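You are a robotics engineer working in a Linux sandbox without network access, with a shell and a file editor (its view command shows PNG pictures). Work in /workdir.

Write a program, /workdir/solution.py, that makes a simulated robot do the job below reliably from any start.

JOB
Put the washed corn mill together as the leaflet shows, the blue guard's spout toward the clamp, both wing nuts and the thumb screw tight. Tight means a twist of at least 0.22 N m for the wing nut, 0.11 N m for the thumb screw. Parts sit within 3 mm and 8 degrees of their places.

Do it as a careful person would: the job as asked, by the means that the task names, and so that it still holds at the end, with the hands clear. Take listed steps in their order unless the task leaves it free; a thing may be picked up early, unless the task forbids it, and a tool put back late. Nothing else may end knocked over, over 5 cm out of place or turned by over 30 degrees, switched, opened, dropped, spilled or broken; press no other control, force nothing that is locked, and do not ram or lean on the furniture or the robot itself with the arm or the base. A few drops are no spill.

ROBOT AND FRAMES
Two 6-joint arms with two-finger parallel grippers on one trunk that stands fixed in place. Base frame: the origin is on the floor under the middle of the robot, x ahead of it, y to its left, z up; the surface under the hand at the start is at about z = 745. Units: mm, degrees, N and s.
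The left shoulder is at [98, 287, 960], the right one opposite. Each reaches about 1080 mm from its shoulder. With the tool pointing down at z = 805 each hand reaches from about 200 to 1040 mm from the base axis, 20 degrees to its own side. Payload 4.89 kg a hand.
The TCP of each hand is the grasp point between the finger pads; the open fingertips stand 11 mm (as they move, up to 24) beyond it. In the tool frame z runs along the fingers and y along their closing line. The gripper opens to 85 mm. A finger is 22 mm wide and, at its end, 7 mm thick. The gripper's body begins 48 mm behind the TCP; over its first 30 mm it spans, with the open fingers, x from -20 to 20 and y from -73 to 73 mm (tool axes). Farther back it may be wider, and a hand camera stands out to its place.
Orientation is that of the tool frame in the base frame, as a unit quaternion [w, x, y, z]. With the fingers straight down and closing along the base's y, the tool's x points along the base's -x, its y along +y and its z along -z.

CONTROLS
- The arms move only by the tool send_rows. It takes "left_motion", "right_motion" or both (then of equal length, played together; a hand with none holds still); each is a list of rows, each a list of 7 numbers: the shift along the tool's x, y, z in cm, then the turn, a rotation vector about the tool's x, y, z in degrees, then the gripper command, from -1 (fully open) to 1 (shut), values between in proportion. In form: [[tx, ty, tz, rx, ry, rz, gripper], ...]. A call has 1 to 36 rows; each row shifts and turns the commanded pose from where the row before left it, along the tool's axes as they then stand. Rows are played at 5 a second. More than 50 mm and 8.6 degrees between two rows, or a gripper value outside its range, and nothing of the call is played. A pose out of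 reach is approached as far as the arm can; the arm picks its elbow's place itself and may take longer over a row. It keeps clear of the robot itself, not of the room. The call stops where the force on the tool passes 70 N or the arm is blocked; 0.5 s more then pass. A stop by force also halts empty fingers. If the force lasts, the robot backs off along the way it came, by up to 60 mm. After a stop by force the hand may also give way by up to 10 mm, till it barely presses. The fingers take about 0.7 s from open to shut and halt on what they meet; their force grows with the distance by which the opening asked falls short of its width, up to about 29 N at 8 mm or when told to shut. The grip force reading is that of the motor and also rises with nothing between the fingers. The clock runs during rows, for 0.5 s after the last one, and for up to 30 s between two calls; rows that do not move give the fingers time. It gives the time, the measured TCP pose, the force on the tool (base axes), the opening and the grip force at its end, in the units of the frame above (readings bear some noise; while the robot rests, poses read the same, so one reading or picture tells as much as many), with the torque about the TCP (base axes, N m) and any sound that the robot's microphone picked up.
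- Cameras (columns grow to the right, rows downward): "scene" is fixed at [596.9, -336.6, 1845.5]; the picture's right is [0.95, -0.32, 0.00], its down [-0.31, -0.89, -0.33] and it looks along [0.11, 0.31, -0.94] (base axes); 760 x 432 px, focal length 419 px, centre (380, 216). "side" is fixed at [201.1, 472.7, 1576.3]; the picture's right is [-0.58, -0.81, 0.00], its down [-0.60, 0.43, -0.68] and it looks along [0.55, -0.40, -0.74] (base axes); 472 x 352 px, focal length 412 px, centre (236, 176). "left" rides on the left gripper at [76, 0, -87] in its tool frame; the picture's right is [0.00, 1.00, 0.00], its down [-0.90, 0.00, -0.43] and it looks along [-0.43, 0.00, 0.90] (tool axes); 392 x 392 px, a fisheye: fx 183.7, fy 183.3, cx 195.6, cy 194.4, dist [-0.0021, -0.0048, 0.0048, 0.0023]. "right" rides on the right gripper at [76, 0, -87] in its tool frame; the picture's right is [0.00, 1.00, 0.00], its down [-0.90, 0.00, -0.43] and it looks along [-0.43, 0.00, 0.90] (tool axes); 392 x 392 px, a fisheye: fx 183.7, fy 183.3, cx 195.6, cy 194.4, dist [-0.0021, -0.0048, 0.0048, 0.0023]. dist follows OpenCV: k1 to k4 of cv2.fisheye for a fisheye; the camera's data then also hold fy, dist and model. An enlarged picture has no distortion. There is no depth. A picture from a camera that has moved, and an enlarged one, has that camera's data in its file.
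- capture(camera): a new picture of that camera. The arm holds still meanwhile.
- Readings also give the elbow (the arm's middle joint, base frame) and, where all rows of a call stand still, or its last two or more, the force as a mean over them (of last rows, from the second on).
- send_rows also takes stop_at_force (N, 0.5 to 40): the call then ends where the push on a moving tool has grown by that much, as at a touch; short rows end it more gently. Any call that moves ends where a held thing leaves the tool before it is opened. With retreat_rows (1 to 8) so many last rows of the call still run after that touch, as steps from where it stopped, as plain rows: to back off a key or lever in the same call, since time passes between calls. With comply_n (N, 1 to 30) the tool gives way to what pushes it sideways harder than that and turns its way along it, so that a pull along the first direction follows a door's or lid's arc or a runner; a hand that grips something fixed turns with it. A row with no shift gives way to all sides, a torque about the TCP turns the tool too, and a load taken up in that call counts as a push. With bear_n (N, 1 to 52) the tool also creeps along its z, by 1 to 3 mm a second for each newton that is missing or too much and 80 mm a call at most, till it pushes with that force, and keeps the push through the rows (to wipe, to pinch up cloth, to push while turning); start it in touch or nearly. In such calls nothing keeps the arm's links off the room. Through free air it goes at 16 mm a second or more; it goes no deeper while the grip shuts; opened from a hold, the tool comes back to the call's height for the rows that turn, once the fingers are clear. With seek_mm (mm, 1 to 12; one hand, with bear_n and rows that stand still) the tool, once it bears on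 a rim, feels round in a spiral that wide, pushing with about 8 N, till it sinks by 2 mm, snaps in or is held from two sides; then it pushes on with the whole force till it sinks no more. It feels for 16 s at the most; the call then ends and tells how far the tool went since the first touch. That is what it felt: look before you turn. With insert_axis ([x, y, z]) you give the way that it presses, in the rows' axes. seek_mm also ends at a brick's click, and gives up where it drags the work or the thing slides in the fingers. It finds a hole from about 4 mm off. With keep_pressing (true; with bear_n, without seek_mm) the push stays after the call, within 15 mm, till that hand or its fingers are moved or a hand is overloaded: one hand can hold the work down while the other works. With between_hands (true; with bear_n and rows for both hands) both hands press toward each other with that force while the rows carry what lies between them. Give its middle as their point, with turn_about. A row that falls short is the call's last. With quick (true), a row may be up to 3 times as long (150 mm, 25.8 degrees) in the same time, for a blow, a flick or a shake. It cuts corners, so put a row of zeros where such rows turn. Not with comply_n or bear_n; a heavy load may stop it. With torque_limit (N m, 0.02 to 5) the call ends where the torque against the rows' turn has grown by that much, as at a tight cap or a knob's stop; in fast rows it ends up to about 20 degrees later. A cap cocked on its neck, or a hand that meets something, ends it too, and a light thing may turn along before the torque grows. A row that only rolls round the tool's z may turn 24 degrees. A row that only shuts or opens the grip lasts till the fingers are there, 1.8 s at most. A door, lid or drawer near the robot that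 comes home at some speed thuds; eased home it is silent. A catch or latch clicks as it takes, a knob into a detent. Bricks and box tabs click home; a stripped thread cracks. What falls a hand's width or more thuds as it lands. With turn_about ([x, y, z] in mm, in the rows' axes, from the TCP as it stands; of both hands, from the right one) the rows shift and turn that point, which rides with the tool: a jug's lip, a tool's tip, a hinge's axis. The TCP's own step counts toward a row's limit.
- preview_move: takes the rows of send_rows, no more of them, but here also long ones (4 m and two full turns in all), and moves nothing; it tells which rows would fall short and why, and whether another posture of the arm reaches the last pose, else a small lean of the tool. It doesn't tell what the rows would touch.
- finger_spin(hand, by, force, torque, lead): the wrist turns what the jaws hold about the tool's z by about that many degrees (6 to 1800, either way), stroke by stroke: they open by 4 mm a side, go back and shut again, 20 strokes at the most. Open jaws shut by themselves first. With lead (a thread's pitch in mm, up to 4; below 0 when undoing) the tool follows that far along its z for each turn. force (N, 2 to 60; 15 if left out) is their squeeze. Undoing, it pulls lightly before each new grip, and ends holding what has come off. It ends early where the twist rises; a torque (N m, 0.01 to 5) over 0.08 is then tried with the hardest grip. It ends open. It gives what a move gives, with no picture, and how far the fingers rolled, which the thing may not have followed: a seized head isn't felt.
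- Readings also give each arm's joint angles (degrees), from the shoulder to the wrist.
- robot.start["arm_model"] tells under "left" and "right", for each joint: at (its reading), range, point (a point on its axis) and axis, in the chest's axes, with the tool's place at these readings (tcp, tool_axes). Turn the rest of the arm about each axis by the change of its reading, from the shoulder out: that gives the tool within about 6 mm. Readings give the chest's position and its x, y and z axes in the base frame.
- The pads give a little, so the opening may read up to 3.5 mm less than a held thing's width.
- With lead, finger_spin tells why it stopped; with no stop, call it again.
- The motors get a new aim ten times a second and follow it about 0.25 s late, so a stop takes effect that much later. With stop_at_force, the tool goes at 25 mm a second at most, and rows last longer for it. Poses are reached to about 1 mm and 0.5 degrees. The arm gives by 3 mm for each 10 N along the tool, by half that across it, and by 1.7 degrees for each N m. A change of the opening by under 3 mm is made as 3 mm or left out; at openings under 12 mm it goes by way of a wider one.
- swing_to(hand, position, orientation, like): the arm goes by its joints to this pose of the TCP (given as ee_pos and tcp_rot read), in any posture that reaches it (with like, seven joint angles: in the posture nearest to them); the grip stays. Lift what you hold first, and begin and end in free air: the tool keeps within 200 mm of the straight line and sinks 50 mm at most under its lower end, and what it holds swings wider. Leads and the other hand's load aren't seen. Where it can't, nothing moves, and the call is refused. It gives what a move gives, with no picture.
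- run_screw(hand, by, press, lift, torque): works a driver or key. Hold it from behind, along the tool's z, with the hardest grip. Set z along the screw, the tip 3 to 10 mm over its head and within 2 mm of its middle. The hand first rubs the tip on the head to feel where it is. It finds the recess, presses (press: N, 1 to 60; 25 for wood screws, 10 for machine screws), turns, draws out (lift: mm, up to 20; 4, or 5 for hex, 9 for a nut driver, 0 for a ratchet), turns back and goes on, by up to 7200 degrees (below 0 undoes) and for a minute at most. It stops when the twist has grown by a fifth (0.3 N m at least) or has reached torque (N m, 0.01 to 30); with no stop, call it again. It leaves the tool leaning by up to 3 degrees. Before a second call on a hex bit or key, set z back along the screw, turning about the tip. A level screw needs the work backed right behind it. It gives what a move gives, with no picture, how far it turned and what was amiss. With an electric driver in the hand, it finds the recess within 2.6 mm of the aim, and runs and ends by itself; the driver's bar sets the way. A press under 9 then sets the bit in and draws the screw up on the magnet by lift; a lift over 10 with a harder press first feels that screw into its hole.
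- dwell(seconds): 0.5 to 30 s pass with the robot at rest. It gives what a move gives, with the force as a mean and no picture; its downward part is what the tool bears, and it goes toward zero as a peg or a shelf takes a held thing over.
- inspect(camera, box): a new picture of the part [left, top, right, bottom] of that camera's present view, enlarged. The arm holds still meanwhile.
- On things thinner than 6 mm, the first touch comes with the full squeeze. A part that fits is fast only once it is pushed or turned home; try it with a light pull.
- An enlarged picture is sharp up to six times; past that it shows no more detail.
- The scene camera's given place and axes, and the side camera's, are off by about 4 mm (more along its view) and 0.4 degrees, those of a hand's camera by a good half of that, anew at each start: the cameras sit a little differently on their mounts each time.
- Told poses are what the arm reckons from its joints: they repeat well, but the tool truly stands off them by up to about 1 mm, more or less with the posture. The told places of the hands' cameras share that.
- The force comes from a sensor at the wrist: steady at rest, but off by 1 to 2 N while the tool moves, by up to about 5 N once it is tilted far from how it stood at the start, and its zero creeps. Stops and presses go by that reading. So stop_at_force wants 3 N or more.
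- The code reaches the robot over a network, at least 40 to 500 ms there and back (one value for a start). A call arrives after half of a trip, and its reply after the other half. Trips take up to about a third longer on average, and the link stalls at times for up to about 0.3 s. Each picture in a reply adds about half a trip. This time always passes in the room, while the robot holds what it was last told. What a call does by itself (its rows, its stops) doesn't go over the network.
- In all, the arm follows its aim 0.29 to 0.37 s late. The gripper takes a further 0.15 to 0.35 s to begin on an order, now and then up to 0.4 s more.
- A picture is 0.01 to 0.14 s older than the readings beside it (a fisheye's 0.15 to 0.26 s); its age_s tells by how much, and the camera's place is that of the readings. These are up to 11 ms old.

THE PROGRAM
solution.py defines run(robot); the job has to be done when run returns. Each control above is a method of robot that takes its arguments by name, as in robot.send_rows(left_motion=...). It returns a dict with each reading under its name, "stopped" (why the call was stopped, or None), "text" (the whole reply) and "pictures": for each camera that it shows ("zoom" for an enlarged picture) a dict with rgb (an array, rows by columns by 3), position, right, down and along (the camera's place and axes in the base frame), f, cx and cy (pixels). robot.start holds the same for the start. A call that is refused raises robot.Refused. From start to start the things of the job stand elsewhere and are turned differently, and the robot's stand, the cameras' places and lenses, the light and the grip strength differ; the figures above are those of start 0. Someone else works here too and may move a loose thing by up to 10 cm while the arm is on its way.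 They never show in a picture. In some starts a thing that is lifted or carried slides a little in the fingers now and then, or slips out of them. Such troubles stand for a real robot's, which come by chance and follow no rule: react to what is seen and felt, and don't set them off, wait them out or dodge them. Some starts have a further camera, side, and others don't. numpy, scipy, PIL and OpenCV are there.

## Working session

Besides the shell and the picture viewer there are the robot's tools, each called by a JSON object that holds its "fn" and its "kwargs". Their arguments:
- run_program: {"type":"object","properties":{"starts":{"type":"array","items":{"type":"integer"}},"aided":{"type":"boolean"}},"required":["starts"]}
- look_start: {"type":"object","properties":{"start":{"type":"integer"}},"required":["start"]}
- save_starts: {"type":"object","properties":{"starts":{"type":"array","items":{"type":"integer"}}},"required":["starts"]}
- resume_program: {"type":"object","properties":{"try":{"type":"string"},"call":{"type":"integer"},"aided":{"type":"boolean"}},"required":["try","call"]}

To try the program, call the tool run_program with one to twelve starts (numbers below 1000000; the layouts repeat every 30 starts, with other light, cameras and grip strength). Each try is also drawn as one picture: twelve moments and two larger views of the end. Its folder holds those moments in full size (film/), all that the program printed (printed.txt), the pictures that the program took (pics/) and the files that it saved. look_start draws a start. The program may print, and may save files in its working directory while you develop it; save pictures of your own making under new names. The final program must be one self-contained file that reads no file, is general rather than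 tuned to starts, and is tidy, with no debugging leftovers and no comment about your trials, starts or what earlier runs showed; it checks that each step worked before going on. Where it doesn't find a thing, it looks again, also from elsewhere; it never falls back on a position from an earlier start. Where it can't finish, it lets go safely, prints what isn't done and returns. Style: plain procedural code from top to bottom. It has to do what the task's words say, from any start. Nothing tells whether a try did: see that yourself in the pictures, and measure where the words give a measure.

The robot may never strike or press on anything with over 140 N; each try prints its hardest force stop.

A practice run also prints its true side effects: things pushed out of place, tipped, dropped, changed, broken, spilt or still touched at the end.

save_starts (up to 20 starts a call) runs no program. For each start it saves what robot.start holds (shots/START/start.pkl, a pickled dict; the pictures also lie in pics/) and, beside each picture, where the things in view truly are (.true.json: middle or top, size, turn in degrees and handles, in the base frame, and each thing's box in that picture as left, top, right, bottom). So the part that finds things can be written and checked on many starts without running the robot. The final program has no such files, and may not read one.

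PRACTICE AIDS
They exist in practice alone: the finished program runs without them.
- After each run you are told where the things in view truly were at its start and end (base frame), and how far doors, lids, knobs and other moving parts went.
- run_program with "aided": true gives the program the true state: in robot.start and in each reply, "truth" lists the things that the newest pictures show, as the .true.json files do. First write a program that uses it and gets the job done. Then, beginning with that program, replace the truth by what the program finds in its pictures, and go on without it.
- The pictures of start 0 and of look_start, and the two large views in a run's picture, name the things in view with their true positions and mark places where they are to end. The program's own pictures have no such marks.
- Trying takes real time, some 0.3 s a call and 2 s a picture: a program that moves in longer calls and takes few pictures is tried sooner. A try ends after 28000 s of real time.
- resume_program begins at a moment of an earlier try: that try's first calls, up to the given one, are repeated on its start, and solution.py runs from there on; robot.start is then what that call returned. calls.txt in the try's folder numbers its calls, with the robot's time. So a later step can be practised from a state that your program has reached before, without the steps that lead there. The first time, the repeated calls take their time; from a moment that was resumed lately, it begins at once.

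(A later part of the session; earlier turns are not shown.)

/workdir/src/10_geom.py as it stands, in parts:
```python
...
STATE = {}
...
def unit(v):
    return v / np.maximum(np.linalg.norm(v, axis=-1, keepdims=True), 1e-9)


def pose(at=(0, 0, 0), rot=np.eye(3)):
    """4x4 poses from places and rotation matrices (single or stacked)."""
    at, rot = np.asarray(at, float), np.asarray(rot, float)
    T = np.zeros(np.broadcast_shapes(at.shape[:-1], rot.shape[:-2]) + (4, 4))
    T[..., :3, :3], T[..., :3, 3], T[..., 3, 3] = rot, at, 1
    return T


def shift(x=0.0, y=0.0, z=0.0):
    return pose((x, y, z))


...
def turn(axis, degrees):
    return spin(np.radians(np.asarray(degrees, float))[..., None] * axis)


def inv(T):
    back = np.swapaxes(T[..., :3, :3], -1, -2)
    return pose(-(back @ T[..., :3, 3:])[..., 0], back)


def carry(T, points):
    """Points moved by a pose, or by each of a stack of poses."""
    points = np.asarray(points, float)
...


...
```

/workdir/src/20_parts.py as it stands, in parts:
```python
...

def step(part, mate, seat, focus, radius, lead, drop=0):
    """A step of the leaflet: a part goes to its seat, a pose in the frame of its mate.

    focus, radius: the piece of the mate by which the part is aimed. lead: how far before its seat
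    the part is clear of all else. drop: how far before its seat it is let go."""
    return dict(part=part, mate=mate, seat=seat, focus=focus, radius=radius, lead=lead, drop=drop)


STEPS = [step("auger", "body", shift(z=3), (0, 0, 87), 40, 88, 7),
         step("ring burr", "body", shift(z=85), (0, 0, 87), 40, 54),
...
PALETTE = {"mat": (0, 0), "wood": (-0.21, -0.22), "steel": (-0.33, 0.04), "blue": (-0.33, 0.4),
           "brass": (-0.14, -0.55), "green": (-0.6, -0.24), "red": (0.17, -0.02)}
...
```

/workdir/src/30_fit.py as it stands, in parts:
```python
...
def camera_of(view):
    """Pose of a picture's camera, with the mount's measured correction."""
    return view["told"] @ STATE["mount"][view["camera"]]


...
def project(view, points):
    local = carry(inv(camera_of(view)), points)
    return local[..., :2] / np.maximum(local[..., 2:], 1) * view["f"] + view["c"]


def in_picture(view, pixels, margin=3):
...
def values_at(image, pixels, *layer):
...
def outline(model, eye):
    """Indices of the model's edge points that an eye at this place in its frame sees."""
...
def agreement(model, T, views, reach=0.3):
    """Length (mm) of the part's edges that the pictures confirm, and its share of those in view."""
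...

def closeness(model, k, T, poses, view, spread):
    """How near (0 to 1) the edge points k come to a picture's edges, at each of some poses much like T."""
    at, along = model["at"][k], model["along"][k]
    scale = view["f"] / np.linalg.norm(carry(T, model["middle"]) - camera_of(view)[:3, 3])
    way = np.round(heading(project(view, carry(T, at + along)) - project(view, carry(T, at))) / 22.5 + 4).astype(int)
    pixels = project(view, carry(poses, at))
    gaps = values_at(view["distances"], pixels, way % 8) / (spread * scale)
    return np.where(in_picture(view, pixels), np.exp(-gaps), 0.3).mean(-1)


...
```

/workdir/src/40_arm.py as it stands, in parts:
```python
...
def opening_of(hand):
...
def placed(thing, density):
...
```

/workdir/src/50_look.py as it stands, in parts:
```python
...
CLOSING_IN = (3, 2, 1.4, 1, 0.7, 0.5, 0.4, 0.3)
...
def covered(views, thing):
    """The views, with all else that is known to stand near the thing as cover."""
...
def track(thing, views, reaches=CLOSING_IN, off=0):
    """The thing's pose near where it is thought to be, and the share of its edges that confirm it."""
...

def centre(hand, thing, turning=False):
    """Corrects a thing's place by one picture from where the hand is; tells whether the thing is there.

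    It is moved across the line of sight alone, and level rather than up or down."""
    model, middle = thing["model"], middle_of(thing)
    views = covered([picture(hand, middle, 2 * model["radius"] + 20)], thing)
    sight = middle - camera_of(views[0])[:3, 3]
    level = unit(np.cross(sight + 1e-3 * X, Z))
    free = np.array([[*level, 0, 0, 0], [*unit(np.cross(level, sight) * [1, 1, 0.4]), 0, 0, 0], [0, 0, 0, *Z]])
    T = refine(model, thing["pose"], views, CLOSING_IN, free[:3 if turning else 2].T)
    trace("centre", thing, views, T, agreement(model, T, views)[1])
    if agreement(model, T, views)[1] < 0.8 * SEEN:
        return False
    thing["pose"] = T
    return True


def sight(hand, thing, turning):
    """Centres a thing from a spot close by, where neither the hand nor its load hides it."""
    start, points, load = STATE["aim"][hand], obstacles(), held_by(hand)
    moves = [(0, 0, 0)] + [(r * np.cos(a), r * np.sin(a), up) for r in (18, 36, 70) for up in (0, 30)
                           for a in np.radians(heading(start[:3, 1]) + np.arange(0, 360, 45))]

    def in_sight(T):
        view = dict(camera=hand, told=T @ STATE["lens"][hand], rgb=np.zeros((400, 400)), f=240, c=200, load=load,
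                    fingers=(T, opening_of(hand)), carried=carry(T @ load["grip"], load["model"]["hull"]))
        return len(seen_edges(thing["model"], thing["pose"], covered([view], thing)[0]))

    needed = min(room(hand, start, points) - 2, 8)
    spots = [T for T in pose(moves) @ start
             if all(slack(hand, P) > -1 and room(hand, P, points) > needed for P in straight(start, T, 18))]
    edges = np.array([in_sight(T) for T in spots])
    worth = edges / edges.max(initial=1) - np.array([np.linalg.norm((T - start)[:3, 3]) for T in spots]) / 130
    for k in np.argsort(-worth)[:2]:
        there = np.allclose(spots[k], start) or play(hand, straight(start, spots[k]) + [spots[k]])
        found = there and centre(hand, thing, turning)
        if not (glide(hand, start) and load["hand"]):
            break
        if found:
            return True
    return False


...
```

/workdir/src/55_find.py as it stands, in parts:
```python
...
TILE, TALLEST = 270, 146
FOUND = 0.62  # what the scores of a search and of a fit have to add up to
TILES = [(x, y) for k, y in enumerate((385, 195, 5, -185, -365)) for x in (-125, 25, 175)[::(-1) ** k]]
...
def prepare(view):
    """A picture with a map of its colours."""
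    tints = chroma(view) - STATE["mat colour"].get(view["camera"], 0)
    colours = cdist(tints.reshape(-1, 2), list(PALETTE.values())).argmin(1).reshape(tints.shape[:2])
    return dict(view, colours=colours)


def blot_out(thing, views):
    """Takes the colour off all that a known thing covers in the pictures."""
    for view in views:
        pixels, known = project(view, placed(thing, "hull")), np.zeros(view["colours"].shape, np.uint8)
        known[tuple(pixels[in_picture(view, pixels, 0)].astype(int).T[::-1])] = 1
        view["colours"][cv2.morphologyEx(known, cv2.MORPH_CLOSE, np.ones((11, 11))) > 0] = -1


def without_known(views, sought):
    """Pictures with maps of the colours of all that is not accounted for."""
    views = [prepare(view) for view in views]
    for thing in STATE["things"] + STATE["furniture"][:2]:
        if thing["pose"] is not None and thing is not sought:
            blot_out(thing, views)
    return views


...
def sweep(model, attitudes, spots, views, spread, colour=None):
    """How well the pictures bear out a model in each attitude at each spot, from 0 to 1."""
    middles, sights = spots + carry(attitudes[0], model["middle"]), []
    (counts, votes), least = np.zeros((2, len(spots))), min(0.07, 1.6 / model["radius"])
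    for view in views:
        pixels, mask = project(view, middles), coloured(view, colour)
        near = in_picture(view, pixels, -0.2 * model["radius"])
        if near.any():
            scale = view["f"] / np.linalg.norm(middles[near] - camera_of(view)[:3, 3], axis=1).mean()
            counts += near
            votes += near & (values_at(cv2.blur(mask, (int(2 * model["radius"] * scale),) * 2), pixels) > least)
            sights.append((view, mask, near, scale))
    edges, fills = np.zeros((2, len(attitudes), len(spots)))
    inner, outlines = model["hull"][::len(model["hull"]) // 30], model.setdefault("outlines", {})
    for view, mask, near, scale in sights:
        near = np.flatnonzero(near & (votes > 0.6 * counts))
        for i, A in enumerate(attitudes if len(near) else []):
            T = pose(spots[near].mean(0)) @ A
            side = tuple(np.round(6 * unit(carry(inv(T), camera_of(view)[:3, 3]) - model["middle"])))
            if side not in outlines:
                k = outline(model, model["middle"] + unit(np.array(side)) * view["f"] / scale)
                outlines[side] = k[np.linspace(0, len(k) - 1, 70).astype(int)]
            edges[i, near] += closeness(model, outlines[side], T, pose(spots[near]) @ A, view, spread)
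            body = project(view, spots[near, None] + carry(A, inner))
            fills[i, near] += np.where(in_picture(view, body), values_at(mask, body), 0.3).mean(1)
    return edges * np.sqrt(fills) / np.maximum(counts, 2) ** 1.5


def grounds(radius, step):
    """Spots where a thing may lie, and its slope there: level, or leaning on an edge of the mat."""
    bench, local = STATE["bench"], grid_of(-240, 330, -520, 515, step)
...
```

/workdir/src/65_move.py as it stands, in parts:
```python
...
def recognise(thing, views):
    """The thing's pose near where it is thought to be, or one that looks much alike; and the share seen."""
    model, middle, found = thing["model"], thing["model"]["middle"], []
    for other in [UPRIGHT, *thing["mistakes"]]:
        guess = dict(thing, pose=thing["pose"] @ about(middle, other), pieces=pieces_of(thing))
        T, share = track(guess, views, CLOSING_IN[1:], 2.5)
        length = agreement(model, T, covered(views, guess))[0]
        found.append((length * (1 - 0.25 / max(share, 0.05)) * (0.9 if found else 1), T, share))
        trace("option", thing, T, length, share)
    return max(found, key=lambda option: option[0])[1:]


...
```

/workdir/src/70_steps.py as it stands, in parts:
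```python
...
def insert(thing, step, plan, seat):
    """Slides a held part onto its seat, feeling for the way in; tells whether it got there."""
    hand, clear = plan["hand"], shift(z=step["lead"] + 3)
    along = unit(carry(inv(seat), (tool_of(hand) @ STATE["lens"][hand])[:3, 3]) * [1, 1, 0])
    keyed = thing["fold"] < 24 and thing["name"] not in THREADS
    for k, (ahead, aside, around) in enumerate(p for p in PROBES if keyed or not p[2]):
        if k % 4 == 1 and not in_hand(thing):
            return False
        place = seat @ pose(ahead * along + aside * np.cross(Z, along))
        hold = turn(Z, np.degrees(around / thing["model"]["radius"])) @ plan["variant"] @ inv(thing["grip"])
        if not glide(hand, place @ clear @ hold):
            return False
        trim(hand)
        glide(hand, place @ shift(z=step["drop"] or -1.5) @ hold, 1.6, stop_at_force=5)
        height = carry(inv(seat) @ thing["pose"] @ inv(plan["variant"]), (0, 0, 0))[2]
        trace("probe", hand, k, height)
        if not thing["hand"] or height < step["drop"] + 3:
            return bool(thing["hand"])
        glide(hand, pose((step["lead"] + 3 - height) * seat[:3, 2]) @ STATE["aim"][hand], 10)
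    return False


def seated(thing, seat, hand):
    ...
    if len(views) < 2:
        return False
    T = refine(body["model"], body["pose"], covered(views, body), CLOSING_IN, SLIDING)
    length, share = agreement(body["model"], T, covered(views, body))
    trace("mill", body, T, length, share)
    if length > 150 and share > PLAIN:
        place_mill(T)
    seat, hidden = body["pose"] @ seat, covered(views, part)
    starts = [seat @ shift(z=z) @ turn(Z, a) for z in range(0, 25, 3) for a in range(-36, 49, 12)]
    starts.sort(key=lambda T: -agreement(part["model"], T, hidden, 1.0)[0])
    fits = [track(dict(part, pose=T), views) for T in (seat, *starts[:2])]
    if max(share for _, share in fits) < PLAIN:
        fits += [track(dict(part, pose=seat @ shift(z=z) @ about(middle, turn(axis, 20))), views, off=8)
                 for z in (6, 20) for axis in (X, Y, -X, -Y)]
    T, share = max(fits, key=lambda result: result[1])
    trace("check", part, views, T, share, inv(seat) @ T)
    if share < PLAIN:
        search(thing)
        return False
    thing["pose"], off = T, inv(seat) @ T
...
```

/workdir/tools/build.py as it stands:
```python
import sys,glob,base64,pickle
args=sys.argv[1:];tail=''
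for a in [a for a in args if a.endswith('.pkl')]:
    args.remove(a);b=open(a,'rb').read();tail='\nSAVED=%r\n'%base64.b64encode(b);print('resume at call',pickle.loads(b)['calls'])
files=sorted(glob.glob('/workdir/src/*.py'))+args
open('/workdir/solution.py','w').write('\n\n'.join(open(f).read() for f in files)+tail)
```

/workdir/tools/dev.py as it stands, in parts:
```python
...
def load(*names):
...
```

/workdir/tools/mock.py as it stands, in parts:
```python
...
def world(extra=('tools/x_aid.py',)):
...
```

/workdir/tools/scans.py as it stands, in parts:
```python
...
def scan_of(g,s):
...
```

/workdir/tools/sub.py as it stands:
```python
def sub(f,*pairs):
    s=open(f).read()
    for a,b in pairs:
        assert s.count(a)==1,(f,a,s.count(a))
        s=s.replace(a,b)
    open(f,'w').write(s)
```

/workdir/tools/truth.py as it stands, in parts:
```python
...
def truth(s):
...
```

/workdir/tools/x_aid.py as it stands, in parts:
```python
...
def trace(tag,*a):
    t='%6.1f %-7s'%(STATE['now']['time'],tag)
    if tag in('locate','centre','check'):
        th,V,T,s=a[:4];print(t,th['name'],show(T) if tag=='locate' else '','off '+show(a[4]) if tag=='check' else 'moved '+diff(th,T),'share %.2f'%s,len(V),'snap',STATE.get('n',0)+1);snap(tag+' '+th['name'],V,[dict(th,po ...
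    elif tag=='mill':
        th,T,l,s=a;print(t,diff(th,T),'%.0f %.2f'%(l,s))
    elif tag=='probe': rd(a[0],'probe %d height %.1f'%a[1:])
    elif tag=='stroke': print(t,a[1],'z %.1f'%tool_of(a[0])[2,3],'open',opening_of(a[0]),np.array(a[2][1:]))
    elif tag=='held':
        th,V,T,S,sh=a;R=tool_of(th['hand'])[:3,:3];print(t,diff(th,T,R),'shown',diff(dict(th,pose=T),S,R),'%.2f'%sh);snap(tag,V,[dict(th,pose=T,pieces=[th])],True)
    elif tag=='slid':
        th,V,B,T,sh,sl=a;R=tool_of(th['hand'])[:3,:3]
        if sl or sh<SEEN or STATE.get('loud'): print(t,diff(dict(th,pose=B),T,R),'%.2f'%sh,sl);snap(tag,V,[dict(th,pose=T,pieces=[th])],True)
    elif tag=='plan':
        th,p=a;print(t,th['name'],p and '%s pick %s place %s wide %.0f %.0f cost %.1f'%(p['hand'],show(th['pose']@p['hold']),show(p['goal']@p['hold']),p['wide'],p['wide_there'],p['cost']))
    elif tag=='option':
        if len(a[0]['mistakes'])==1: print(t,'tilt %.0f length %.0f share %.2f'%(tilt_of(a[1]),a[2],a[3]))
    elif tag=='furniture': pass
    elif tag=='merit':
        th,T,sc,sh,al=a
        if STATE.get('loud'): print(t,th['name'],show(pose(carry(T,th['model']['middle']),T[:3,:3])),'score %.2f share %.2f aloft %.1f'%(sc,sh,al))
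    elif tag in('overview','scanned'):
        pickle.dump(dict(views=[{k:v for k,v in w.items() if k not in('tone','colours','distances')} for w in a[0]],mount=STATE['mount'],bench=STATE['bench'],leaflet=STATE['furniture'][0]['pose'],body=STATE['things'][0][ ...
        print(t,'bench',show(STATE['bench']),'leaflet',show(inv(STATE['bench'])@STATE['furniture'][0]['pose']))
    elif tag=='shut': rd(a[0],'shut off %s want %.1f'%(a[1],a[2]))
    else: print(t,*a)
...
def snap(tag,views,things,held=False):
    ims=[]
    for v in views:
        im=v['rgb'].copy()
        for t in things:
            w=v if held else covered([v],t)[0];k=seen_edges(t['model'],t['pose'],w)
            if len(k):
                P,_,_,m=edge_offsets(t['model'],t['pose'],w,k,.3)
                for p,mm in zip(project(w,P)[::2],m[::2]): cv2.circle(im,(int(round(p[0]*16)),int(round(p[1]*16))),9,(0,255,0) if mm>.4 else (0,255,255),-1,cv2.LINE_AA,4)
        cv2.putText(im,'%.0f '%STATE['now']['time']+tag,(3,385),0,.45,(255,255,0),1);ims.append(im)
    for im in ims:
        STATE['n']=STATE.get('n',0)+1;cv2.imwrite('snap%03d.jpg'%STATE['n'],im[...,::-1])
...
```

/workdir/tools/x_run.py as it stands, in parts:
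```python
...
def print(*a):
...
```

View /workdir/tmp/a.png

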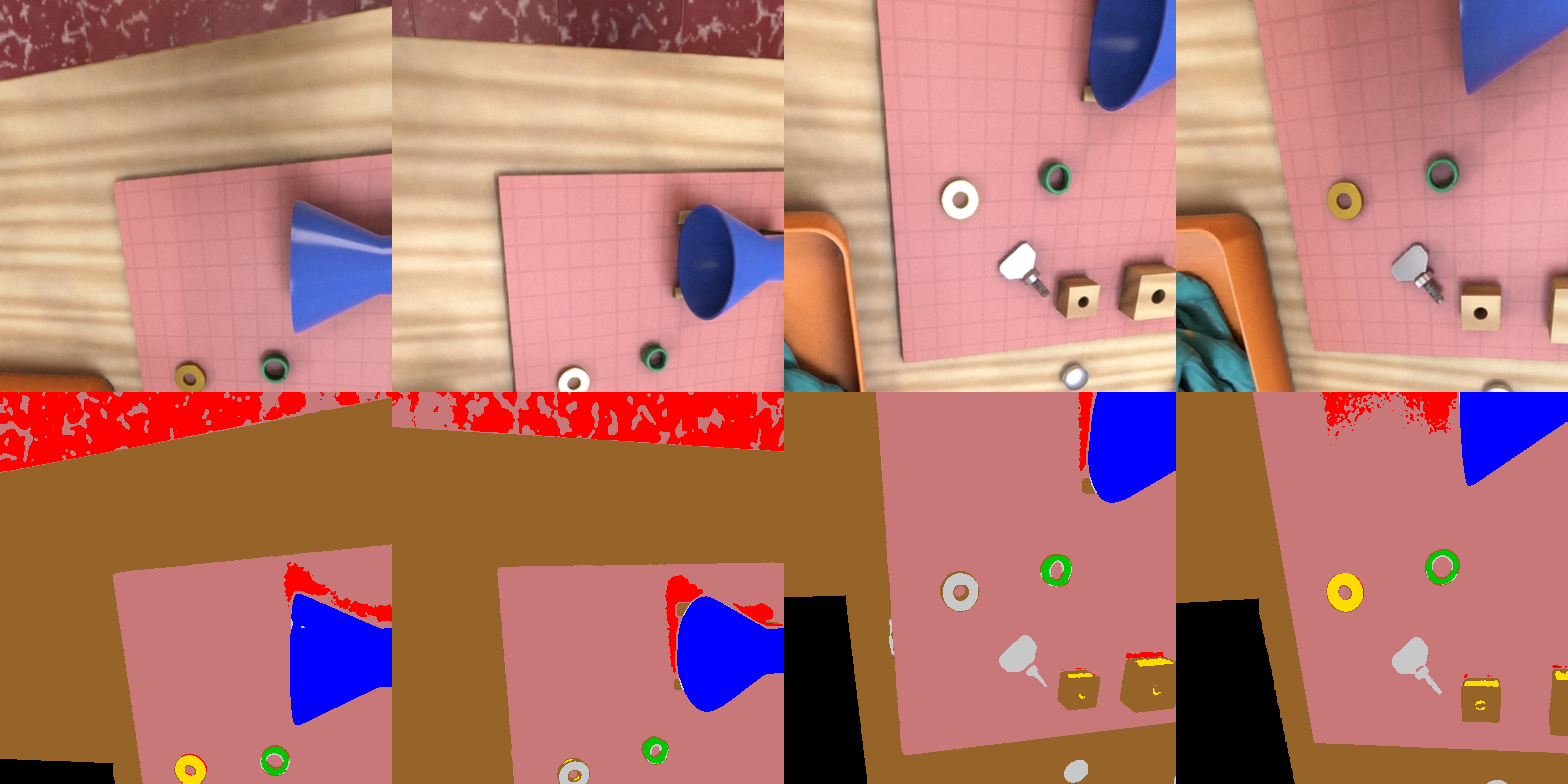

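```bash
cd /workdir; cat > tmp/s.py <<'EOF'
from sub import sub
sub('src/30_fit.py',
('''    local = carry(inv(camera_of(view)), points)
    return local[..., :2] / np.maximum(local[..., 2:], 1) * view["f"] + view["c"]
''','''    back, points = inv(camera_of(view)), np.asarray(points, float)
    local = back[:3, :3] @ points.reshape(-1, 3).T + back[:3, 3:]
    pixels = local[:2] * (view["f"] / np.maximum(local[2], 1)) + view["c"][:, None]
    return np.moveaxis(pixels.reshape(2, *points.shape[:-1]), 0, -1)
'''),
('''def closeness(model, k, T, poses, view, spread):
    """How near (0 to 1) the edge points k come to a picture's edges, at each of some poses much like T."""
''','''def closeness(model, k, T, pixels, view, spread):
    """How near (0 to 1) the edge points k come to a picture's edges; pixels has them at poses much like T."""
'''),
('''    pixels = project(view, carry(poses, at))
''',''),
('''            if len(k):
                scores += closeness(model, k[::len(k) // 80 + 1], T, poses, view, spread)
''','''            k = k[::len(k) // 80 + 1]
            if len(k):
                scores += closeness(model, k, T, project(view, carry(poses, model["at"][k])), view, spread)
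'''))
sub('src/50_look.py',('f=240, c=200, load=load,','f=150, c=np.full(2, 200),'),
('''                    fingers=(T, opening_of(hand)), carried=carry(T @ load["grip"], load["model"]["hull"]))''',
'''                    fingers=(T, opening_of(hand)), load=load, carried=carry(T @ load["grip"], load["model"]["hull"]))'''),
('for r in (18, 36, 70) for up','for r in (18, 36, 65, 95) for up'),
('for T in spots]) / 130','for T in spots]) / 180'),
('''def centre(''','''def twirl(thing, T, views):
    """The pose turned about the thing's own axis to the heading that the pictures bear out best."""
    model, views = thing["model"], covered(views, thing)
    poses = T @ turn(Z, np.arange(0, 360 / thing["fold"], 6))
    return max(poses, key=lambda T: agreement(model, T, views, 1.0)[0])


def centre('''))
sub('src/55_find.py',
('''    colours = cdist(tints.reshape(-1, 2), list(PALETTE.values())).argmin(1).reshape(tints.shape[:2])
    return dict(view, colours=colours)
''','''    colours = cdist(tints.reshape(-1, 2), list(PALETTE.values())).argmin(1).reshape(tints.shape[:2])
    masks = {name: colours == k for k, name in enumerate(PALETTE)}
    masks["brass"] |= view["rgb"].min(-1) > GLARE
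    return dict(view, masks={**masks, None: np.ones_like(colours, bool)})
'''),
('''def blot_out(thing, views):
    """Takes the colour off all that a known thing covers in the pictures."""
    for view in views:
        pixels, known = project(view, placed(thing, "hull")), np.zeros(view["colours"].shape, np.uint8)
        known[tuple(pixels[in_picture(view, pixels, 0)].astype(int).T[::-1])] = 1
        view["colours"][cv2.morphologyEx(known, cv2.MORPH_CLOSE, np.ones((11, 11))) > 0] = -1
''','''def blot_out(thing, views, colours=tuple(PALETTE)):
    """Takes the colours off all that a known thing covers in the pictures."""
    for view in views:
        pixels, known = project(view, placed(thing, "hull")), np.zeros(view["rgb"].shape[:2], np.uint8)
        known[tuple(pixels[in_picture(view, pixels, 0)].astype(int).T[::-1])] = 1
        for colour in colours:
            view["masks"][colour] &= cv2.morphologyEx(known, cv2.MORPH_CLOSE, np.ones((11, 11))) == 0
'''),
('''            blot_out(thing, views)
    return views


def coloured(view, colour):
    return np.float32(view["colours"] == list(PALETTE).index(colour) if colour else view["colours"] >= 0)
''','''            blot_out(thing, views)
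    blot_out(STATE["furniture"][2], views, ["brass"])  # the wooden stands look like brass in the shade
    return views
'''),
('project(view, middles), coloured(view, colour)','project(view, middles), np.float32(view["masks"][colour])'),
('''            edges[i, near] += closeness(model, outlines[side], T, pose(spots[near]) @ A, view, spread)
''','''            rim = project(view, spots[near, None] + carry(A, model["at"][outlines[side]]))
            edges[i, near] += closeness(model, outlines[side], T, rim, view, spread)
'''),
('FOUND = 0.62','GLARE = 225  # polished brass may mirror a lamp as white\nFOUND = 0.62'),
('"""A picture with a map of its colours."""','"""A picture with a mask for each colour."""'),
('Pictures with maps of the colours','Pictures with masks for the colours'))
sub('src/65_move.py',
('''        T, share = track(guess, views, CLOSING_IN[1:], 2.5)
''','''        T, share = track(guess, views, CLOSING_IN[1:], 2.5)
        if thing["fold"] < 24 and thing["name"] != "body":
            T, share = track(dict(guess, pose=twirl(guess, T, views)), views, CLOSING_IN[2:])
'''))
sub('src/70_steps.py',
('''    starts = [seat @ shift(z=z) @ turn(Z, a) for z in range(0, 25, 3) for a in range(-36, 49, 12)]
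    starts.sort(key=lambda T: -agreement(part["model"], T, hidden, 1.0)[0])
    fits = [track(dict(part, pose=T), views) for T in (seat, *starts[:2])]
''','''    starts = [seat @ shift(z=z) @ turn(Z, a) for z in range(0, 43, 3) for a in range(-36, 49, 12)]
    starts.sort(key=lambda T: -agreement(part["model"], T, hidden, 1.0)[0])
    fits = [track(dict(part, pose=T), views) for T in (seat, twirl(part, seat, views), *starts[:2])]
'''),
('1.6, stop_at_force=5)','1.6, stop_at_force=step["push"])'),
('height < step["drop"] + 3:','height < max(step["drop"] + 3, step["guided"]):'))
sub('src/20_parts.py',
('def step(part, mate, seat, focus, radius, lead, drop=0):','def step(part, mate, seat, focus, radius, lead, drop=0, guided=0, push=5):'),
('''drop: how far before its seat it is let go."""
    return dict(part=part, mate=mate, seat=seat, focus=focus, radius=radius, lead=lead, drop=drop)''',
'''drop: how far before its seat it is let go. guided: from how far
    it finds its own way if it sticks. push: the force (N) at which it counts as stuck."""
    return dict(part=part, mate=mate, seat=seat, focus=focus, radius=radius, lead=lead, drop=drop,
                guided=guided, push=push)'''),
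('(0, 0, 87), 40, 88, 7),','(0, 0, 87), 40, 88, 7, guided=40, push=10),'))
EOF
./py tmp/s.py; sed -i 's/tools\/scans.py//' /dev/null; sed -i "s/if k not in('tone','colours','distances')/if k not in('tone','masks','distances')/" tools/x_aid.py; ./py -m cProfile -o tmp/prof tmp/f2.py 4 "thrust ring" | cut -c1-200; ./py -c "
import pstats;pstats.Stats('tmp/prof').sort_stats('tottime').print_stats(10)" | tail -14 | cut -c1-150
```

```text
   0.0 merit   thrust ring [ 881.89 -471.51  757.27] yaw 16.9 tilt 0.0 score 0.72 share 0.83 aloft -0.4
4 141s body 1/0 | hoppe 1/91 | yoke 2/0 | auger 4/89 | guard 1/0 | hub b 2/0 | ring  2/0 | thumb 99/103 | wing  1/0 | wing  1/0 | cup 2/0 | sleev 1/0 | sleev 1/88 | thrus 1/0 | sprin 3/0 | washe 2/0 |
      bod 116:24 hop 130:0 yok 115:37 aug 88:0 gua 129:0 hub 144:0 rin 124:0 thu 123:51 win 104:56 win 104:56 cup 133:0 sle 146:0 sle 143:0 thr 154:0 spr 113:0 was 143:83 was 135:83

   ncalls  tottime  percall  cumtime  percall filename:lineno(function)
      304   28.353    0.093  110.341    0.363 /workdir/src/55_find.py:65(sweep)
   153775   19.432    0.000   25.707    0.000 /workdir/src/30_fit.py:40(values_at)
   325873   16.293    0.000   24.267    0.000 /workdir/src/30_fit.py:28(project)
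    11132   15.050    0.001   31.445    0.003 /workdir/src/30_fit.py:45(unhidden)
   434661   10.710    0.000   10.710    0.000 {method 'reduce' of 'numpy.ufunc' objects}
    76437    5.797    0.000   36.832    0.000 /workdir/src/30_fit.py:163(closeness)
   512637    5.700    0.000    6.518    0.000 /workdir/src/10_geom.py:48(carry)
    11132    5.511    0.000    5.511    0.000 {method 'at' of 'numpy.ufunc' objects}
   164644    3.270    0.000    4.659    0.000 /workdir/src/30_fit.py:35(in_picture)
   469501    2.380    0.000    2.380    0.000 {method 'astype' of 'numpy.ndarray' objects}

sed: couldn't edit /dev/null: not a regular file
```

```bash
cd /workdir; cat > tmp/s.py <<'EOF'
from sub import sub
s=open('src/55_find.py').read()
a=s.index('        for i, A in enumerate(attitudes if len(near) else []):');b=s.index('    return edges * np.sqrt(fills)')
s=s[:a]+'''        for i, A in enumerate(attitudes if len(near) else []):
            body = project(view, spots[near, None] + carry(A, inner))
            fill = np.where(in_picture(view, body), values_at(mask, body), 0.3).mean(1)
            fills[i, near] += fill
            likely = near[fill > 0.28]
            if len(likely):
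                T = pose(spots[likely].mean(0)) @ A
                side = tuple(np.round(5 * unit(carry(inv(T), camera_of(view)[:3, 3]) - model["middle"])))
                if side not in outlines:
                    k = outline(model, model["middle"] + unit(np.array(side)) * view["f"] / scale)
                    outlines[side] = k[np.linspace(0, len(k) - 1, 70).astype(int)]
                rim = project(view, spots[likely, None] + carry(A, model["at"][outlines[side]]))
                edges[i, likely] += closeness(model, outlines[side], T, rim, view, spread)
'''+s[b:]
open('src/55_find.py','w').write(s)
EOF
./py tmp/s.py; (./py tmp/f2.py 4 2 5 7 > tmp/o1.txt 2>&1 &  ./py tmp/f2.py 0 8 11 13 > tmp/o2.txt 2>&1; wait); cat tmp/o1.txt tmp/o2.txt | cut -c1-250
```

```text
4 79s body 1/0 | hoppe 1/91 | yoke 2/0 | auger 1/90 | guard 1/0 | hub b 2/0 | ring  2/0 | thumb 99/103 | wing  1/0 | wing  1/0 | cup 2/0 | sleev 1/0 | sleev 1/89 | thrus 1/0 | sprin 3/0 | washe 2/0 | washe 2/0
      bod 118:23 hop 133:0 yok 116:28 aug 80:0 gua 129:0 hub 144:0 rin 126:0 thu 121:61 win 104:55 win 104:55 cup 134:0 sle 149:0 sle 145:0 thr 154:0 spr 114:0 was 143:61 was 135:76
2 58s body 1/0 | hoppe 1/91 | yoke 2/0 | auger 1/90 | guard 8/0 | hub b 1/0 | ring  1/0 | thumb 99/104 | wing  1/0 | wing  1/0 | cup 1/177 | sleev 1/0 | sleev 1/0 | thrus 1/0 | sprin 2/0 | washe 1/0 | washe 1/0
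      bod 115:24 hop 136:0 yok 126:37 aug 89:51 gua 117:0 hub 153:0 rin 119:0 thu 125:0 win 106:49 win 103:52 cup 114:0 sle 150:0 sle 144:0 thr 127:0 spr 135:0 was 139:84 was 139:84
5 54s body 1/0 | hoppe 1/91 | yoke 1/0 | auger 1/0 | guard 2/0 | hub b 1/0 | ring  1/0 | thumb 99/103 | wing  1/0 | wing  0/0 | cup 1/0 | sleev 0/89 | sleev 2/0 | thrus 0/0 | sprin 1/0 | washe 1/0 | washe 1/0
      bod 116:0 hop 131:0 yok 97:28 aug 114:34 gua 114:0 hub 136:0 rin 127:0 thu 117:0 win 94:52 win 74:52 cup 150:0 sle 139:0 sle 123:0 thr 167:0 spr 131:0 was 115:0 was 105:0
7 66s body 1/0 | hoppe 1/91 | yoke 2/4 | auger 1/90 | guard 1/0 | hub b 3/0 | ring  1/0 | thumb 99/104 | wing  1/0 | wing  1/44 | cup 2/0 | sleev 1/0 | sleev 1/0 | thrus 1/0 | sprin 4/0 | washe 2/0 | washe 2/0
      bod 109:0 hop 121:0 yok 144:42 aug 72:0 gua 152:0 hub 137:0 rin 123:0 thu 106:0 win 91:47 win 72:50 cup 114:0 sle 165:0 sle 130:0 thr 148:0 spr 103:0 was 122:58 was 115:58
0 67s body 1/0 | hoppe 1/91 | yoke 1/0 | auger 0/90 | guard 1/0 | hub b 1/0 | ring  1/18 | thumb 99/104 | wing  1/0 | wing  2/0 | cup 1/0 | sleev 1/0 | sleev 1/89 | thrus 0/173 | sprin 3/0 | washe 0/0 | washe 1/0
      bod 112:0 hop 134:0 yok 106:46 aug 103:0 gua 123:0 hub 123:80 rin 98:0 thu 114:72 win 102:47 win 90:49 cup 129:0 sle 157:0 sle 149:0 thr 153:0 spr 124:0 was 150:75 was 141:49
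8 53s body 2/0 | hoppe 2/91 | yoke 2/4 | auger 2/89 | guard 2/0 | hub b 2/0 | ring  2/0 | thumb 99/104 | wing  2/0 | wing  2/0 | cup 2/43 | sleev 2/0 | sleev 1/91 | thrus 2/0 | sprin 5/0 | washe 2/0 | washe 2/0
      bod 121:25 hop 114:0 yok 102:38 aug 72:0 gua 128:0 hub 141:0 rin 126:0 thu 111:46 win 92:51 win 81:51 cup 86:0 sle 146:0 sle 139:0 thr 146:0 spr 112:0 was 147:0 was 135:0
11 45s body 1/0 | hoppe 0/91 | yoke 1/0 | auger 1/0 | guard 1/0 | hub b 1/0 | ring  1/0 | thumb 99/104 | wing  1/0 | wing  MISS | cup 1/0 | sleev 1/0 | sleev 1/90 | thrus 1/0 | sprin 3/0 | washe 1/0 | washe 1/0
      bod 112:16 hop 129:0 yok 117:0 aug 125:0 gua 150:0 hub 156:0 rin 135:0 thu 104:0 win 107:0 win 61:43 cup 120:0 sle 158:0 sle 145:0 thr 134:0 spr 120:0 was 146:53 was 143:54
13 57s body 0/0 | hoppe 1/91 | yoke 1/0 | auger 1/0 | guard 1/0 | hub b 1/0 | ring  0/18 | thumb 99/104 | wing  0/0 | wing  1/0 | cup 1/0 | sleev 1/0 | sleev 1/91 | thrus 0/0 | sprin 1/0 | washe 1/0 | washe 0/0
      bod 112:28 hop 135:0 yok 123:28 aug 124:0 gua 154:0 hub 153:0 rin 124:0 thu 112:0 win 108:0 win 100:0 cup 117:0 sle 160:0 sle 140:0 thr 138:0 spr 129:0 was 150:0 was 149:0
```

```bash
cd /workdir; cat > tmp/t3.py <<'EOF'
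from truth import truth
for s in range(20):
    print(s,[(t['name'][:9],[round(c) for c in t['centre']],round(t['tilt'])) for t in truth(s) if 2<t['tilt'] and t['name'] not in('mill hopper','auger')])
EOF
./py tmp/t3.py; ./py tmp/f2.py 11 "wing nut" | cut -c1-200; ./py tools/build.py tools/x_aid.py tools/x_run.py; ./py tools/lint.py | grep -v "unused local"
```

```text
0 [('ring burr', [795, 394, 757], 18), ('spacer sl', [638, 327, 753], 90)]
1 [('ring burr', [799, 449, 756], 16)]
2 [('thrust cu', [1005, -394, 751], 180)]
3 [('mill yoke', [997, 286, 777], 4)]
4 [('spacer sl', [692, 339, 753], 90)]
5 [('spacer sl', [639, 235, 753], 90)]
6 [('hub burr', [746, 344, 763], 19)]
7 [('mill yoke', [968, 354, 777], 4), ('wing nut', [895, 450, 759], 44)]
8 [('thrust cu', [658, -126, 758], 44), ('mill yoke', [963, 410, 777], 4), ('spacer sl', [804, 467, 753], 90)]
9 []
10 [('mill yoke', [977, 286, 777], 4), ('spacer sl', [885, 415, 753], 90), ('spacer sl', [688, 411, 753], 90)]
11 [('spacer sl', [641, 233, 753], 90), ('wing nut', [855, 250, 759], 41)]
12 [('ring burr', [752, 344, 757], 19)]
13 [('ring burr', [660, 188, 757], 18), ('spacer sl', [808, 270, 753], 90)]
14 [('spacer sl', [651, 315, 753], 90)]
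15 [('wing nut', [840, 415, 752], 122)]
16 []
17 [('mill yoke', [999, 181, 760], 96)]
18 [('mill yoke', [973, 287, 777], 4)]
19 [('thrust cu', [971, -194, 758], 38), ('spacer sl', [643, 342, 753], 90), ('wing nut', [866, 400, 759], 41)]
   0.0 merit   wing nut [883.62  31.28 764.16] yaw 121.4 tilt 0.0 score 0.50 share 0.56 aloft 0.5
   0.0 merit   wing nut [883.62  31.28 764.16] yaw 121.4 tilt 0.0 score 0.50 share 0.56 aloft 0.5
   0.0 merit   wing nut [855.86 250.31 759.66] yaw 108.3 tilt 41.1 score 0.17 share 0.43 aloft -7.6
   0.0 merit   wing nut [883.62  31.28 764.16] yaw 121.4 tilt 0.0 score 0.50 share 0.56 aloft 0.5
   0.0 merit   wing nut [855.86 250.31 759.66] yaw 108.3 tilt 41.1 score 0.17 share 0.43 aloft -7.6
   0.0 merit   wing nut [ 705.51 -304.95  760.3 ] yaw 150.5 tilt 96.9 score 0.21 share 0.19 aloft -2.2
   0.0 merit   wing nut [855.89 250.47 759.31] yaw 108.3 tilt 41.6 score 0.17 share 0.42 aloft -8.0
   0.0 merit   wing nut [ 712.98 -303.19  755.67] yaw 11.6 tilt 12.3 score 0.21 share 0.20 aloft -9.5
   0.0 merit   wing nut [854.8  253.85 762.81] yaw 78.8 tilt 95.8 score 0.14 share 0.23 aloft -5.3
   0.0 merit   wing nut [ 706.76 -306.07  761.16] yaw -151.1 tilt 140.8 score 0.24 share 0.19 aloft -8.8
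   0.0 merit   wing nut [ 705.48 -302.29  764.91] yaw 140.7 tilt 67.5 score 0.20 share 0.19 aloft -0.2
   0.0 merit   wing nut [856.49 250.9  755.06] yaw 101.5 tilt 21.4 score 0.17 share 0.34 aloft -10.9
11 56s body 1/0 | hoppe 0/91 | yoke 1/0 | auger 1/0 | guard 1/0 | hub b 1/0 | ring  1/0 | thumb 99/104 | wing  1/0 | wing  MISS | cup 1/0 | sleev 1/0 | sleev 1/91 | thrus 1/0 | sprin 3/0 | washe 1/0 |
      bod 113:28 hop 130:0 yok 117:0 aug 126:0 gua 150:0 hub 156:0 rin 134:0 thu 104:0 win 106:0 win 61:43 cup 120:0 sle 158:0 sle 142:0 thr 135:0 spr 120:0 was 146:53 was 143:54
undefined SAVED in restore
unused globals ['begin_aided', 'get', 'run', 'txt']
long lines [857, 1011, 1260, 1282, 1869, 1872, 1874, 1876, 1880, 1886, 1889, 1891, 1897, 1899, 1905, 1913, 1926, 1944, 1955, 1984]
```

```bash
cd /workdir; cat > tmp/t2.py <<'EOF'
from scans import *
from PIL import Image
g=world(); globals().update(g)
s=int(sys.argv[1]);p=np.array([float(a) for a in sys.argv[2:5]])
d=scan_of(g,s);V=[v for v in d['views'] if in_picture(v,project(v,p),0)];print(len(V))
pal=np.array([(200,120,120),(150,100,40),(200,200,200),(0,0,255),(255,220,0),(0,200,0),(255,0,0),(0,0,0)],np.uint8)
ims=[]
for v in V[:6]:
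    c=np.zeros(v['rgb'].shape,np.uint8)
    for k,n in enumerate(PALETTE): c[v['masks'][n]]=pal[k]
    x,y=np.clip(project(v,p).astype(int),45,347)
    ims.append(cv2.resize(np.vstack([a[y-45:y+45,x-45:x+45] for a in (v['rgb'],c)]),None,fx=2.3,fy=2.3))
Image.fromarray(np.hstack(ims)).save('tmp/a.png')
EOF
./py tmp/t2.py 11 855 250 759
```

```text
4
```

View /workdir/tmp/a.png

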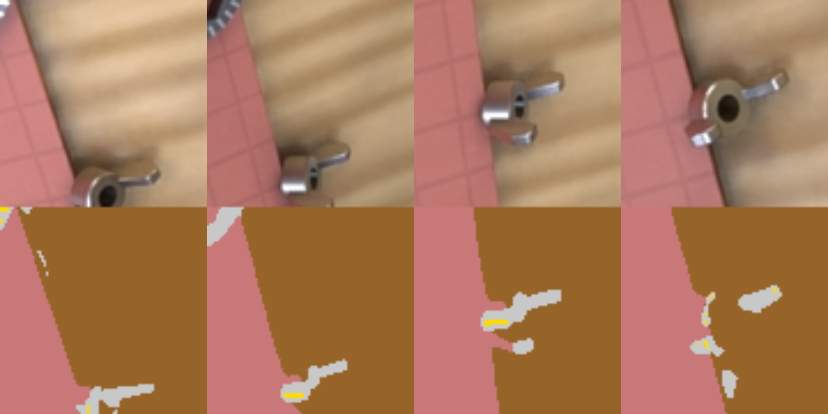

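```bash
cd /workdir; cat > tmp/s.py <<'EOF'
from sub import sub
sub('src/55_find.py',
('''    masks["brass"] |= view["rgb"].min(-1) > GLARE
''','''    grey = cv2.cvtColor(view["rgb"], cv2.COLOR_RGB2GRAY)
    odd = np.abs(np.log((grey + 25.0) / (cv2.medianBlur(grey, 41) + 25.0))) > 0.2
    masks["steel"] |= odd & (masks["mat"] | masks["wood"])  # polished metal mirrors what it lies on, or a lamp
    masks["brass"] |= view["rgb"].min(-1) > 225
'''),('GLARE = 225  # polished brass may mirror a lamp as white\n',''),
('''    blot_out(STATE["furniture"][2], views, ["brass"])  # the wooden stands look like brass in the shade
''','''    blot_out(STATE["furniture"][2], views, ["brass"])  # the wooden stands look like brass in the shade
'''))
EOF
./py tmp/s.py; ./py tmp/t2.py 11 855 250 759; (./py tmp/f2.py 11 7 5 19 > tmp/o1.txt 2>&1 &  ./py tmp/f2.py 0 8 4 2 > tmp/o2.txt 2>&1; wait); cat tmp/o1.txt tmp/o2.txt | cut -c1-250
```

```text
4
11 114s body 1/0 | hoppe 0/91 | yoke 1/0 | auger 1/0 | guard 1/0 | hub b 1/0 | ring  1/0 | thumb 99/104 | wing  1/0 | wing  1/42 | cup 1/0 | sleev 1/0 | sleev 1/91 | thrus 1/0 | sprin 3/0 | washe 1/0 | washe 1/0
      bod 114:15 hop 130:0 yok 121:40 aug 129:0 gua 150:0 hub 159:58 rin 139:0 thu 113:74 win 120:0 win 85:54 cup 127:77 sle 158:0 sle 142:0 thr 134:0 spr 120:0 was 146:53 was 143:54
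7 108s body 1/0 | hoppe 1/91 | yoke 2/4 | auger 1/90 | guard 1/0 | hub b 3/0 | ring  1/0 | thumb 99/104 | wing  1/0 | wing  1/44 | cup 2/0 | sleev 1/0 | sleev 1/0 | thrus 1/0 | sprin 4/0 | washe 2/0 | washe 2/0
      bod 112:0 hop 121:0 yok 124:36 aug 76:0 gua 153:0 hub 138:0 rin 127:0 thu 110:68 win 100:51 win 98:51 cup 124:0 sle 165:0 sle 130:0 thr 148:0 spr 104:0 was 122:58 was 116:58
5 92s body 1/0 | hoppe 1/91 | yoke 1/0 | auger 1/0 | guard 2/0 | hub b 1/0 | ring  1/0 | thumb 99/103 | wing  1/0 | wing  0/0 | cup 1/0 | sleev 0/89 | sleev 2/0 | thrus 0/0 | sprin 1/0 | washe 1/0 | washe 1/0
      bod 118:11 hop 130:0 yok 104:42 aug 118:40 gua 114:0 hub 138:0 rin 130:0 thu 121:0 win 100:47 win 85:47 cup 158:0 sle 140:0 sle 123:0 thr 167:0 spr 131:0 was 114:0 was 105:0
19 84s body 1/0 | hoppe 1/91 | yoke 1/0 | auger 1/90 | guard 1/0 | hub b 1/0 | ring  2/0 | thumb 99/103 | wing  1/42 | wing  1/0 | cup 1/38 | sleev 1/90 | sleev 1/0 | thrus 1/0 | sprin 2/0 | washe 1/0 | washe 1/0
      bod 113:29 hop 124:0 yok 112:25 aug 81:31 gua 129:0 hub 147:0 rin 124:0 thu 119:77 win 99:58 win 91:58 cup 123:0 sle 146:0 sle 140:0 thr 166:0 spr 127:0 was 123:0 was 122:0
0 127s body 1/0 | hoppe 1/91 | yoke 1/0 | auger 0/90 | guard 1/0 | hub b 1/0 | ring  0/18 | thumb 99/104 | wing  1/0 | wing  2/0 | cup 1/0 | sleev 1/0 | sleev 1/89 | thrus 0/173 | sprin 3/0 | washe 0/0 | washe 1/0
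      bod 115:0 hop 134:0 yok 110:44 aug 106:0 gua 123:0 hub 126:90 rin 110:0 thu 121:76 win 120:0 win 100:54 cup 138:0 sle 157:0 sle 149:0 thr 153:0 spr 124:0 was 150:75 was 141:49
8 107s body 2/0 | hoppe 2/91 | yoke 2/5 | auger 2/88 | guard 2/0 | hub b 2/0 | ring  2/0 | thumb 99/104 | wing  2/0 | wing  2/0 | cup 2/42 | sleev 2/0 | sleev 1/91 | thrus 2/0 | sprin 5/0 | washe 2/0 | washe 2/0
      bod 124:8 hop 114:0 yok 102:39 aug 78:0 gua 128:0 hub 143:0 rin 132:0 thu 115:0 win 104:57 win 94:57 cup 94:62 sle 146:0 sle 139:0 thr 146:0 spr 112:0 was 147:0 was 135:0
4 121s body 1/0 | hoppe 1/91 | yoke 2/0 | auger 4/89 | guard 1/0 | hub b 2/0 | ring  2/0 | thumb 99/103 | wing  1/0 | wing  1/0 | cup 2/0 | sleev 1/0 | sleev 1/89 | thrus 1/0 | sprin 3/0 | washe 2/0 | washe 2/0
      bod 119:19 hop 133:0 yok 122:39 aug 91:0 gua 128:0 hub 147:0 rin 132:0 thu 134:0 win 117:0 win 116:0 cup 144:0 sle 148:0 sle 146:0 thr 154:0 spr 114:0 was 143:61 was 135:76
2 119s body 1/0 | hoppe 1/91 | yoke 2/0 | auger 1/90 | guard 8/0 | hub b 1/0 | ring  1/0 | thumb 99/104 | wing  1/0 | wing  1/0 | cup 1/177 | sleev 1/0 | sleev 1/0 | thrus 1/0 | sprin 2/0 | washe 1/0 | washe 1/0
      bod 118:22 hop 135:0 yok 132:39 aug 91:54 gua 117:0 hub 155:0 rin 125:0 thu 136:0 win 121:59 win 118:59 cup 121:0 sle 150:0 sle 144:0 thr 127:0 spr 135:0 was 139:84 was 139:84
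```

View /workdir/tmp/a.png

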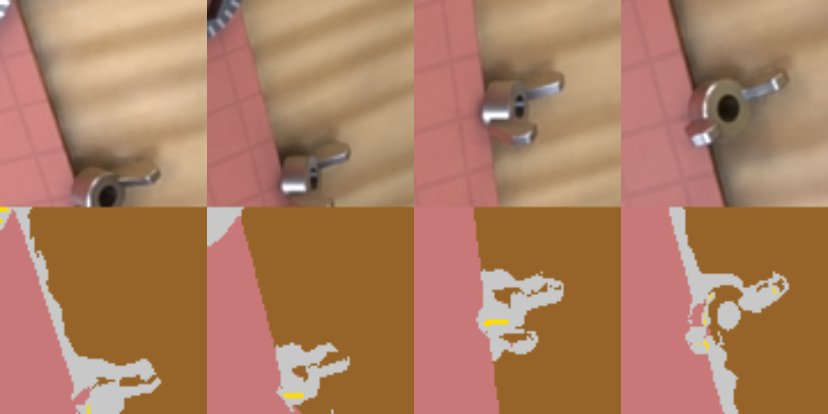

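```bash
cd /workdir; cat > tmp/s.py <<'EOF'
from sub import sub
sub('src/55_find.py',('''["brass"])  # the wooden stands look like brass in the shade''','''["brass", "steel"])  # the wooden stands may pass for metal'''),('FOUND = 0.62','FOUND = 0.65'))
EOF
./py tmp/s.py;  (./py tmp/f2.py 11 > tmp/o1.txt 2>&1 &  ./py tmp/f2.py 0 > tmp/o2.txt 2>&1; wait); cat tmp/o1.txt tmp/o2.txt | cut -c1-250; ./py tools/build.py tools/x_aid.py tools/x_run.py; ./py tools/lint.py | grep -v "unused local"
```

```text
11 82s body 1/0 | hoppe 0/91 | yoke 1/0 | auger 1/0 | guard 1/0 | hub b 1/0 | ring  1/0 | thumb 99/104 | wing  1/0 | wing  1/42 | cup 1/0 | sleev 1/0 | sleev 1/91 | thrus 1/0 | sprin 3/0 | washe 1/0 | washe 1/0
      bod 114:15 hop 130:0 yok 121:40 aug 129:0 gua 150:0 hub 159:58 rin 139:0 thu 113:47 win 120:0 win 85:44 cup 127:77 sle 158:0 sle 142:0 thr 134:0 spr 120:0 was 146:53 was 143:54
0 103s body 1/0 | hoppe 1/91 | yoke 1/0 | auger 0/90 | guard 1/0 | hub b 1/0 | ring  0/18 | thumb 99/104 | wing  1/0 | wing  2/0 | cup 1/0 | sleev 1/0 | sleev 1/89 | thrus 0/173 | sprin 3/0 | washe 0/0 | washe 1/0
      bod 115:0 hop 134:0 yok 110:44 aug 106:0 gua 123:0 hub 126:90 rin 110:0 thu 121:76 win 120:0 win 100:54 cup 138:0 sle 157:0 sle 149:0 thr 153:0 spr 124:0 was 150:75 was 141:49
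undefined SAVED in restore
unused globals ['begin_aided', 'get', 'run', 'txt']
long lines [857, 1011, 1262, 1284, 1871, 1874, 1876, 1878, 1882, 1888, 1891, 1893, 1899, 1901, 1907, 1915, 1928, 1946, 1957, 1986]
```

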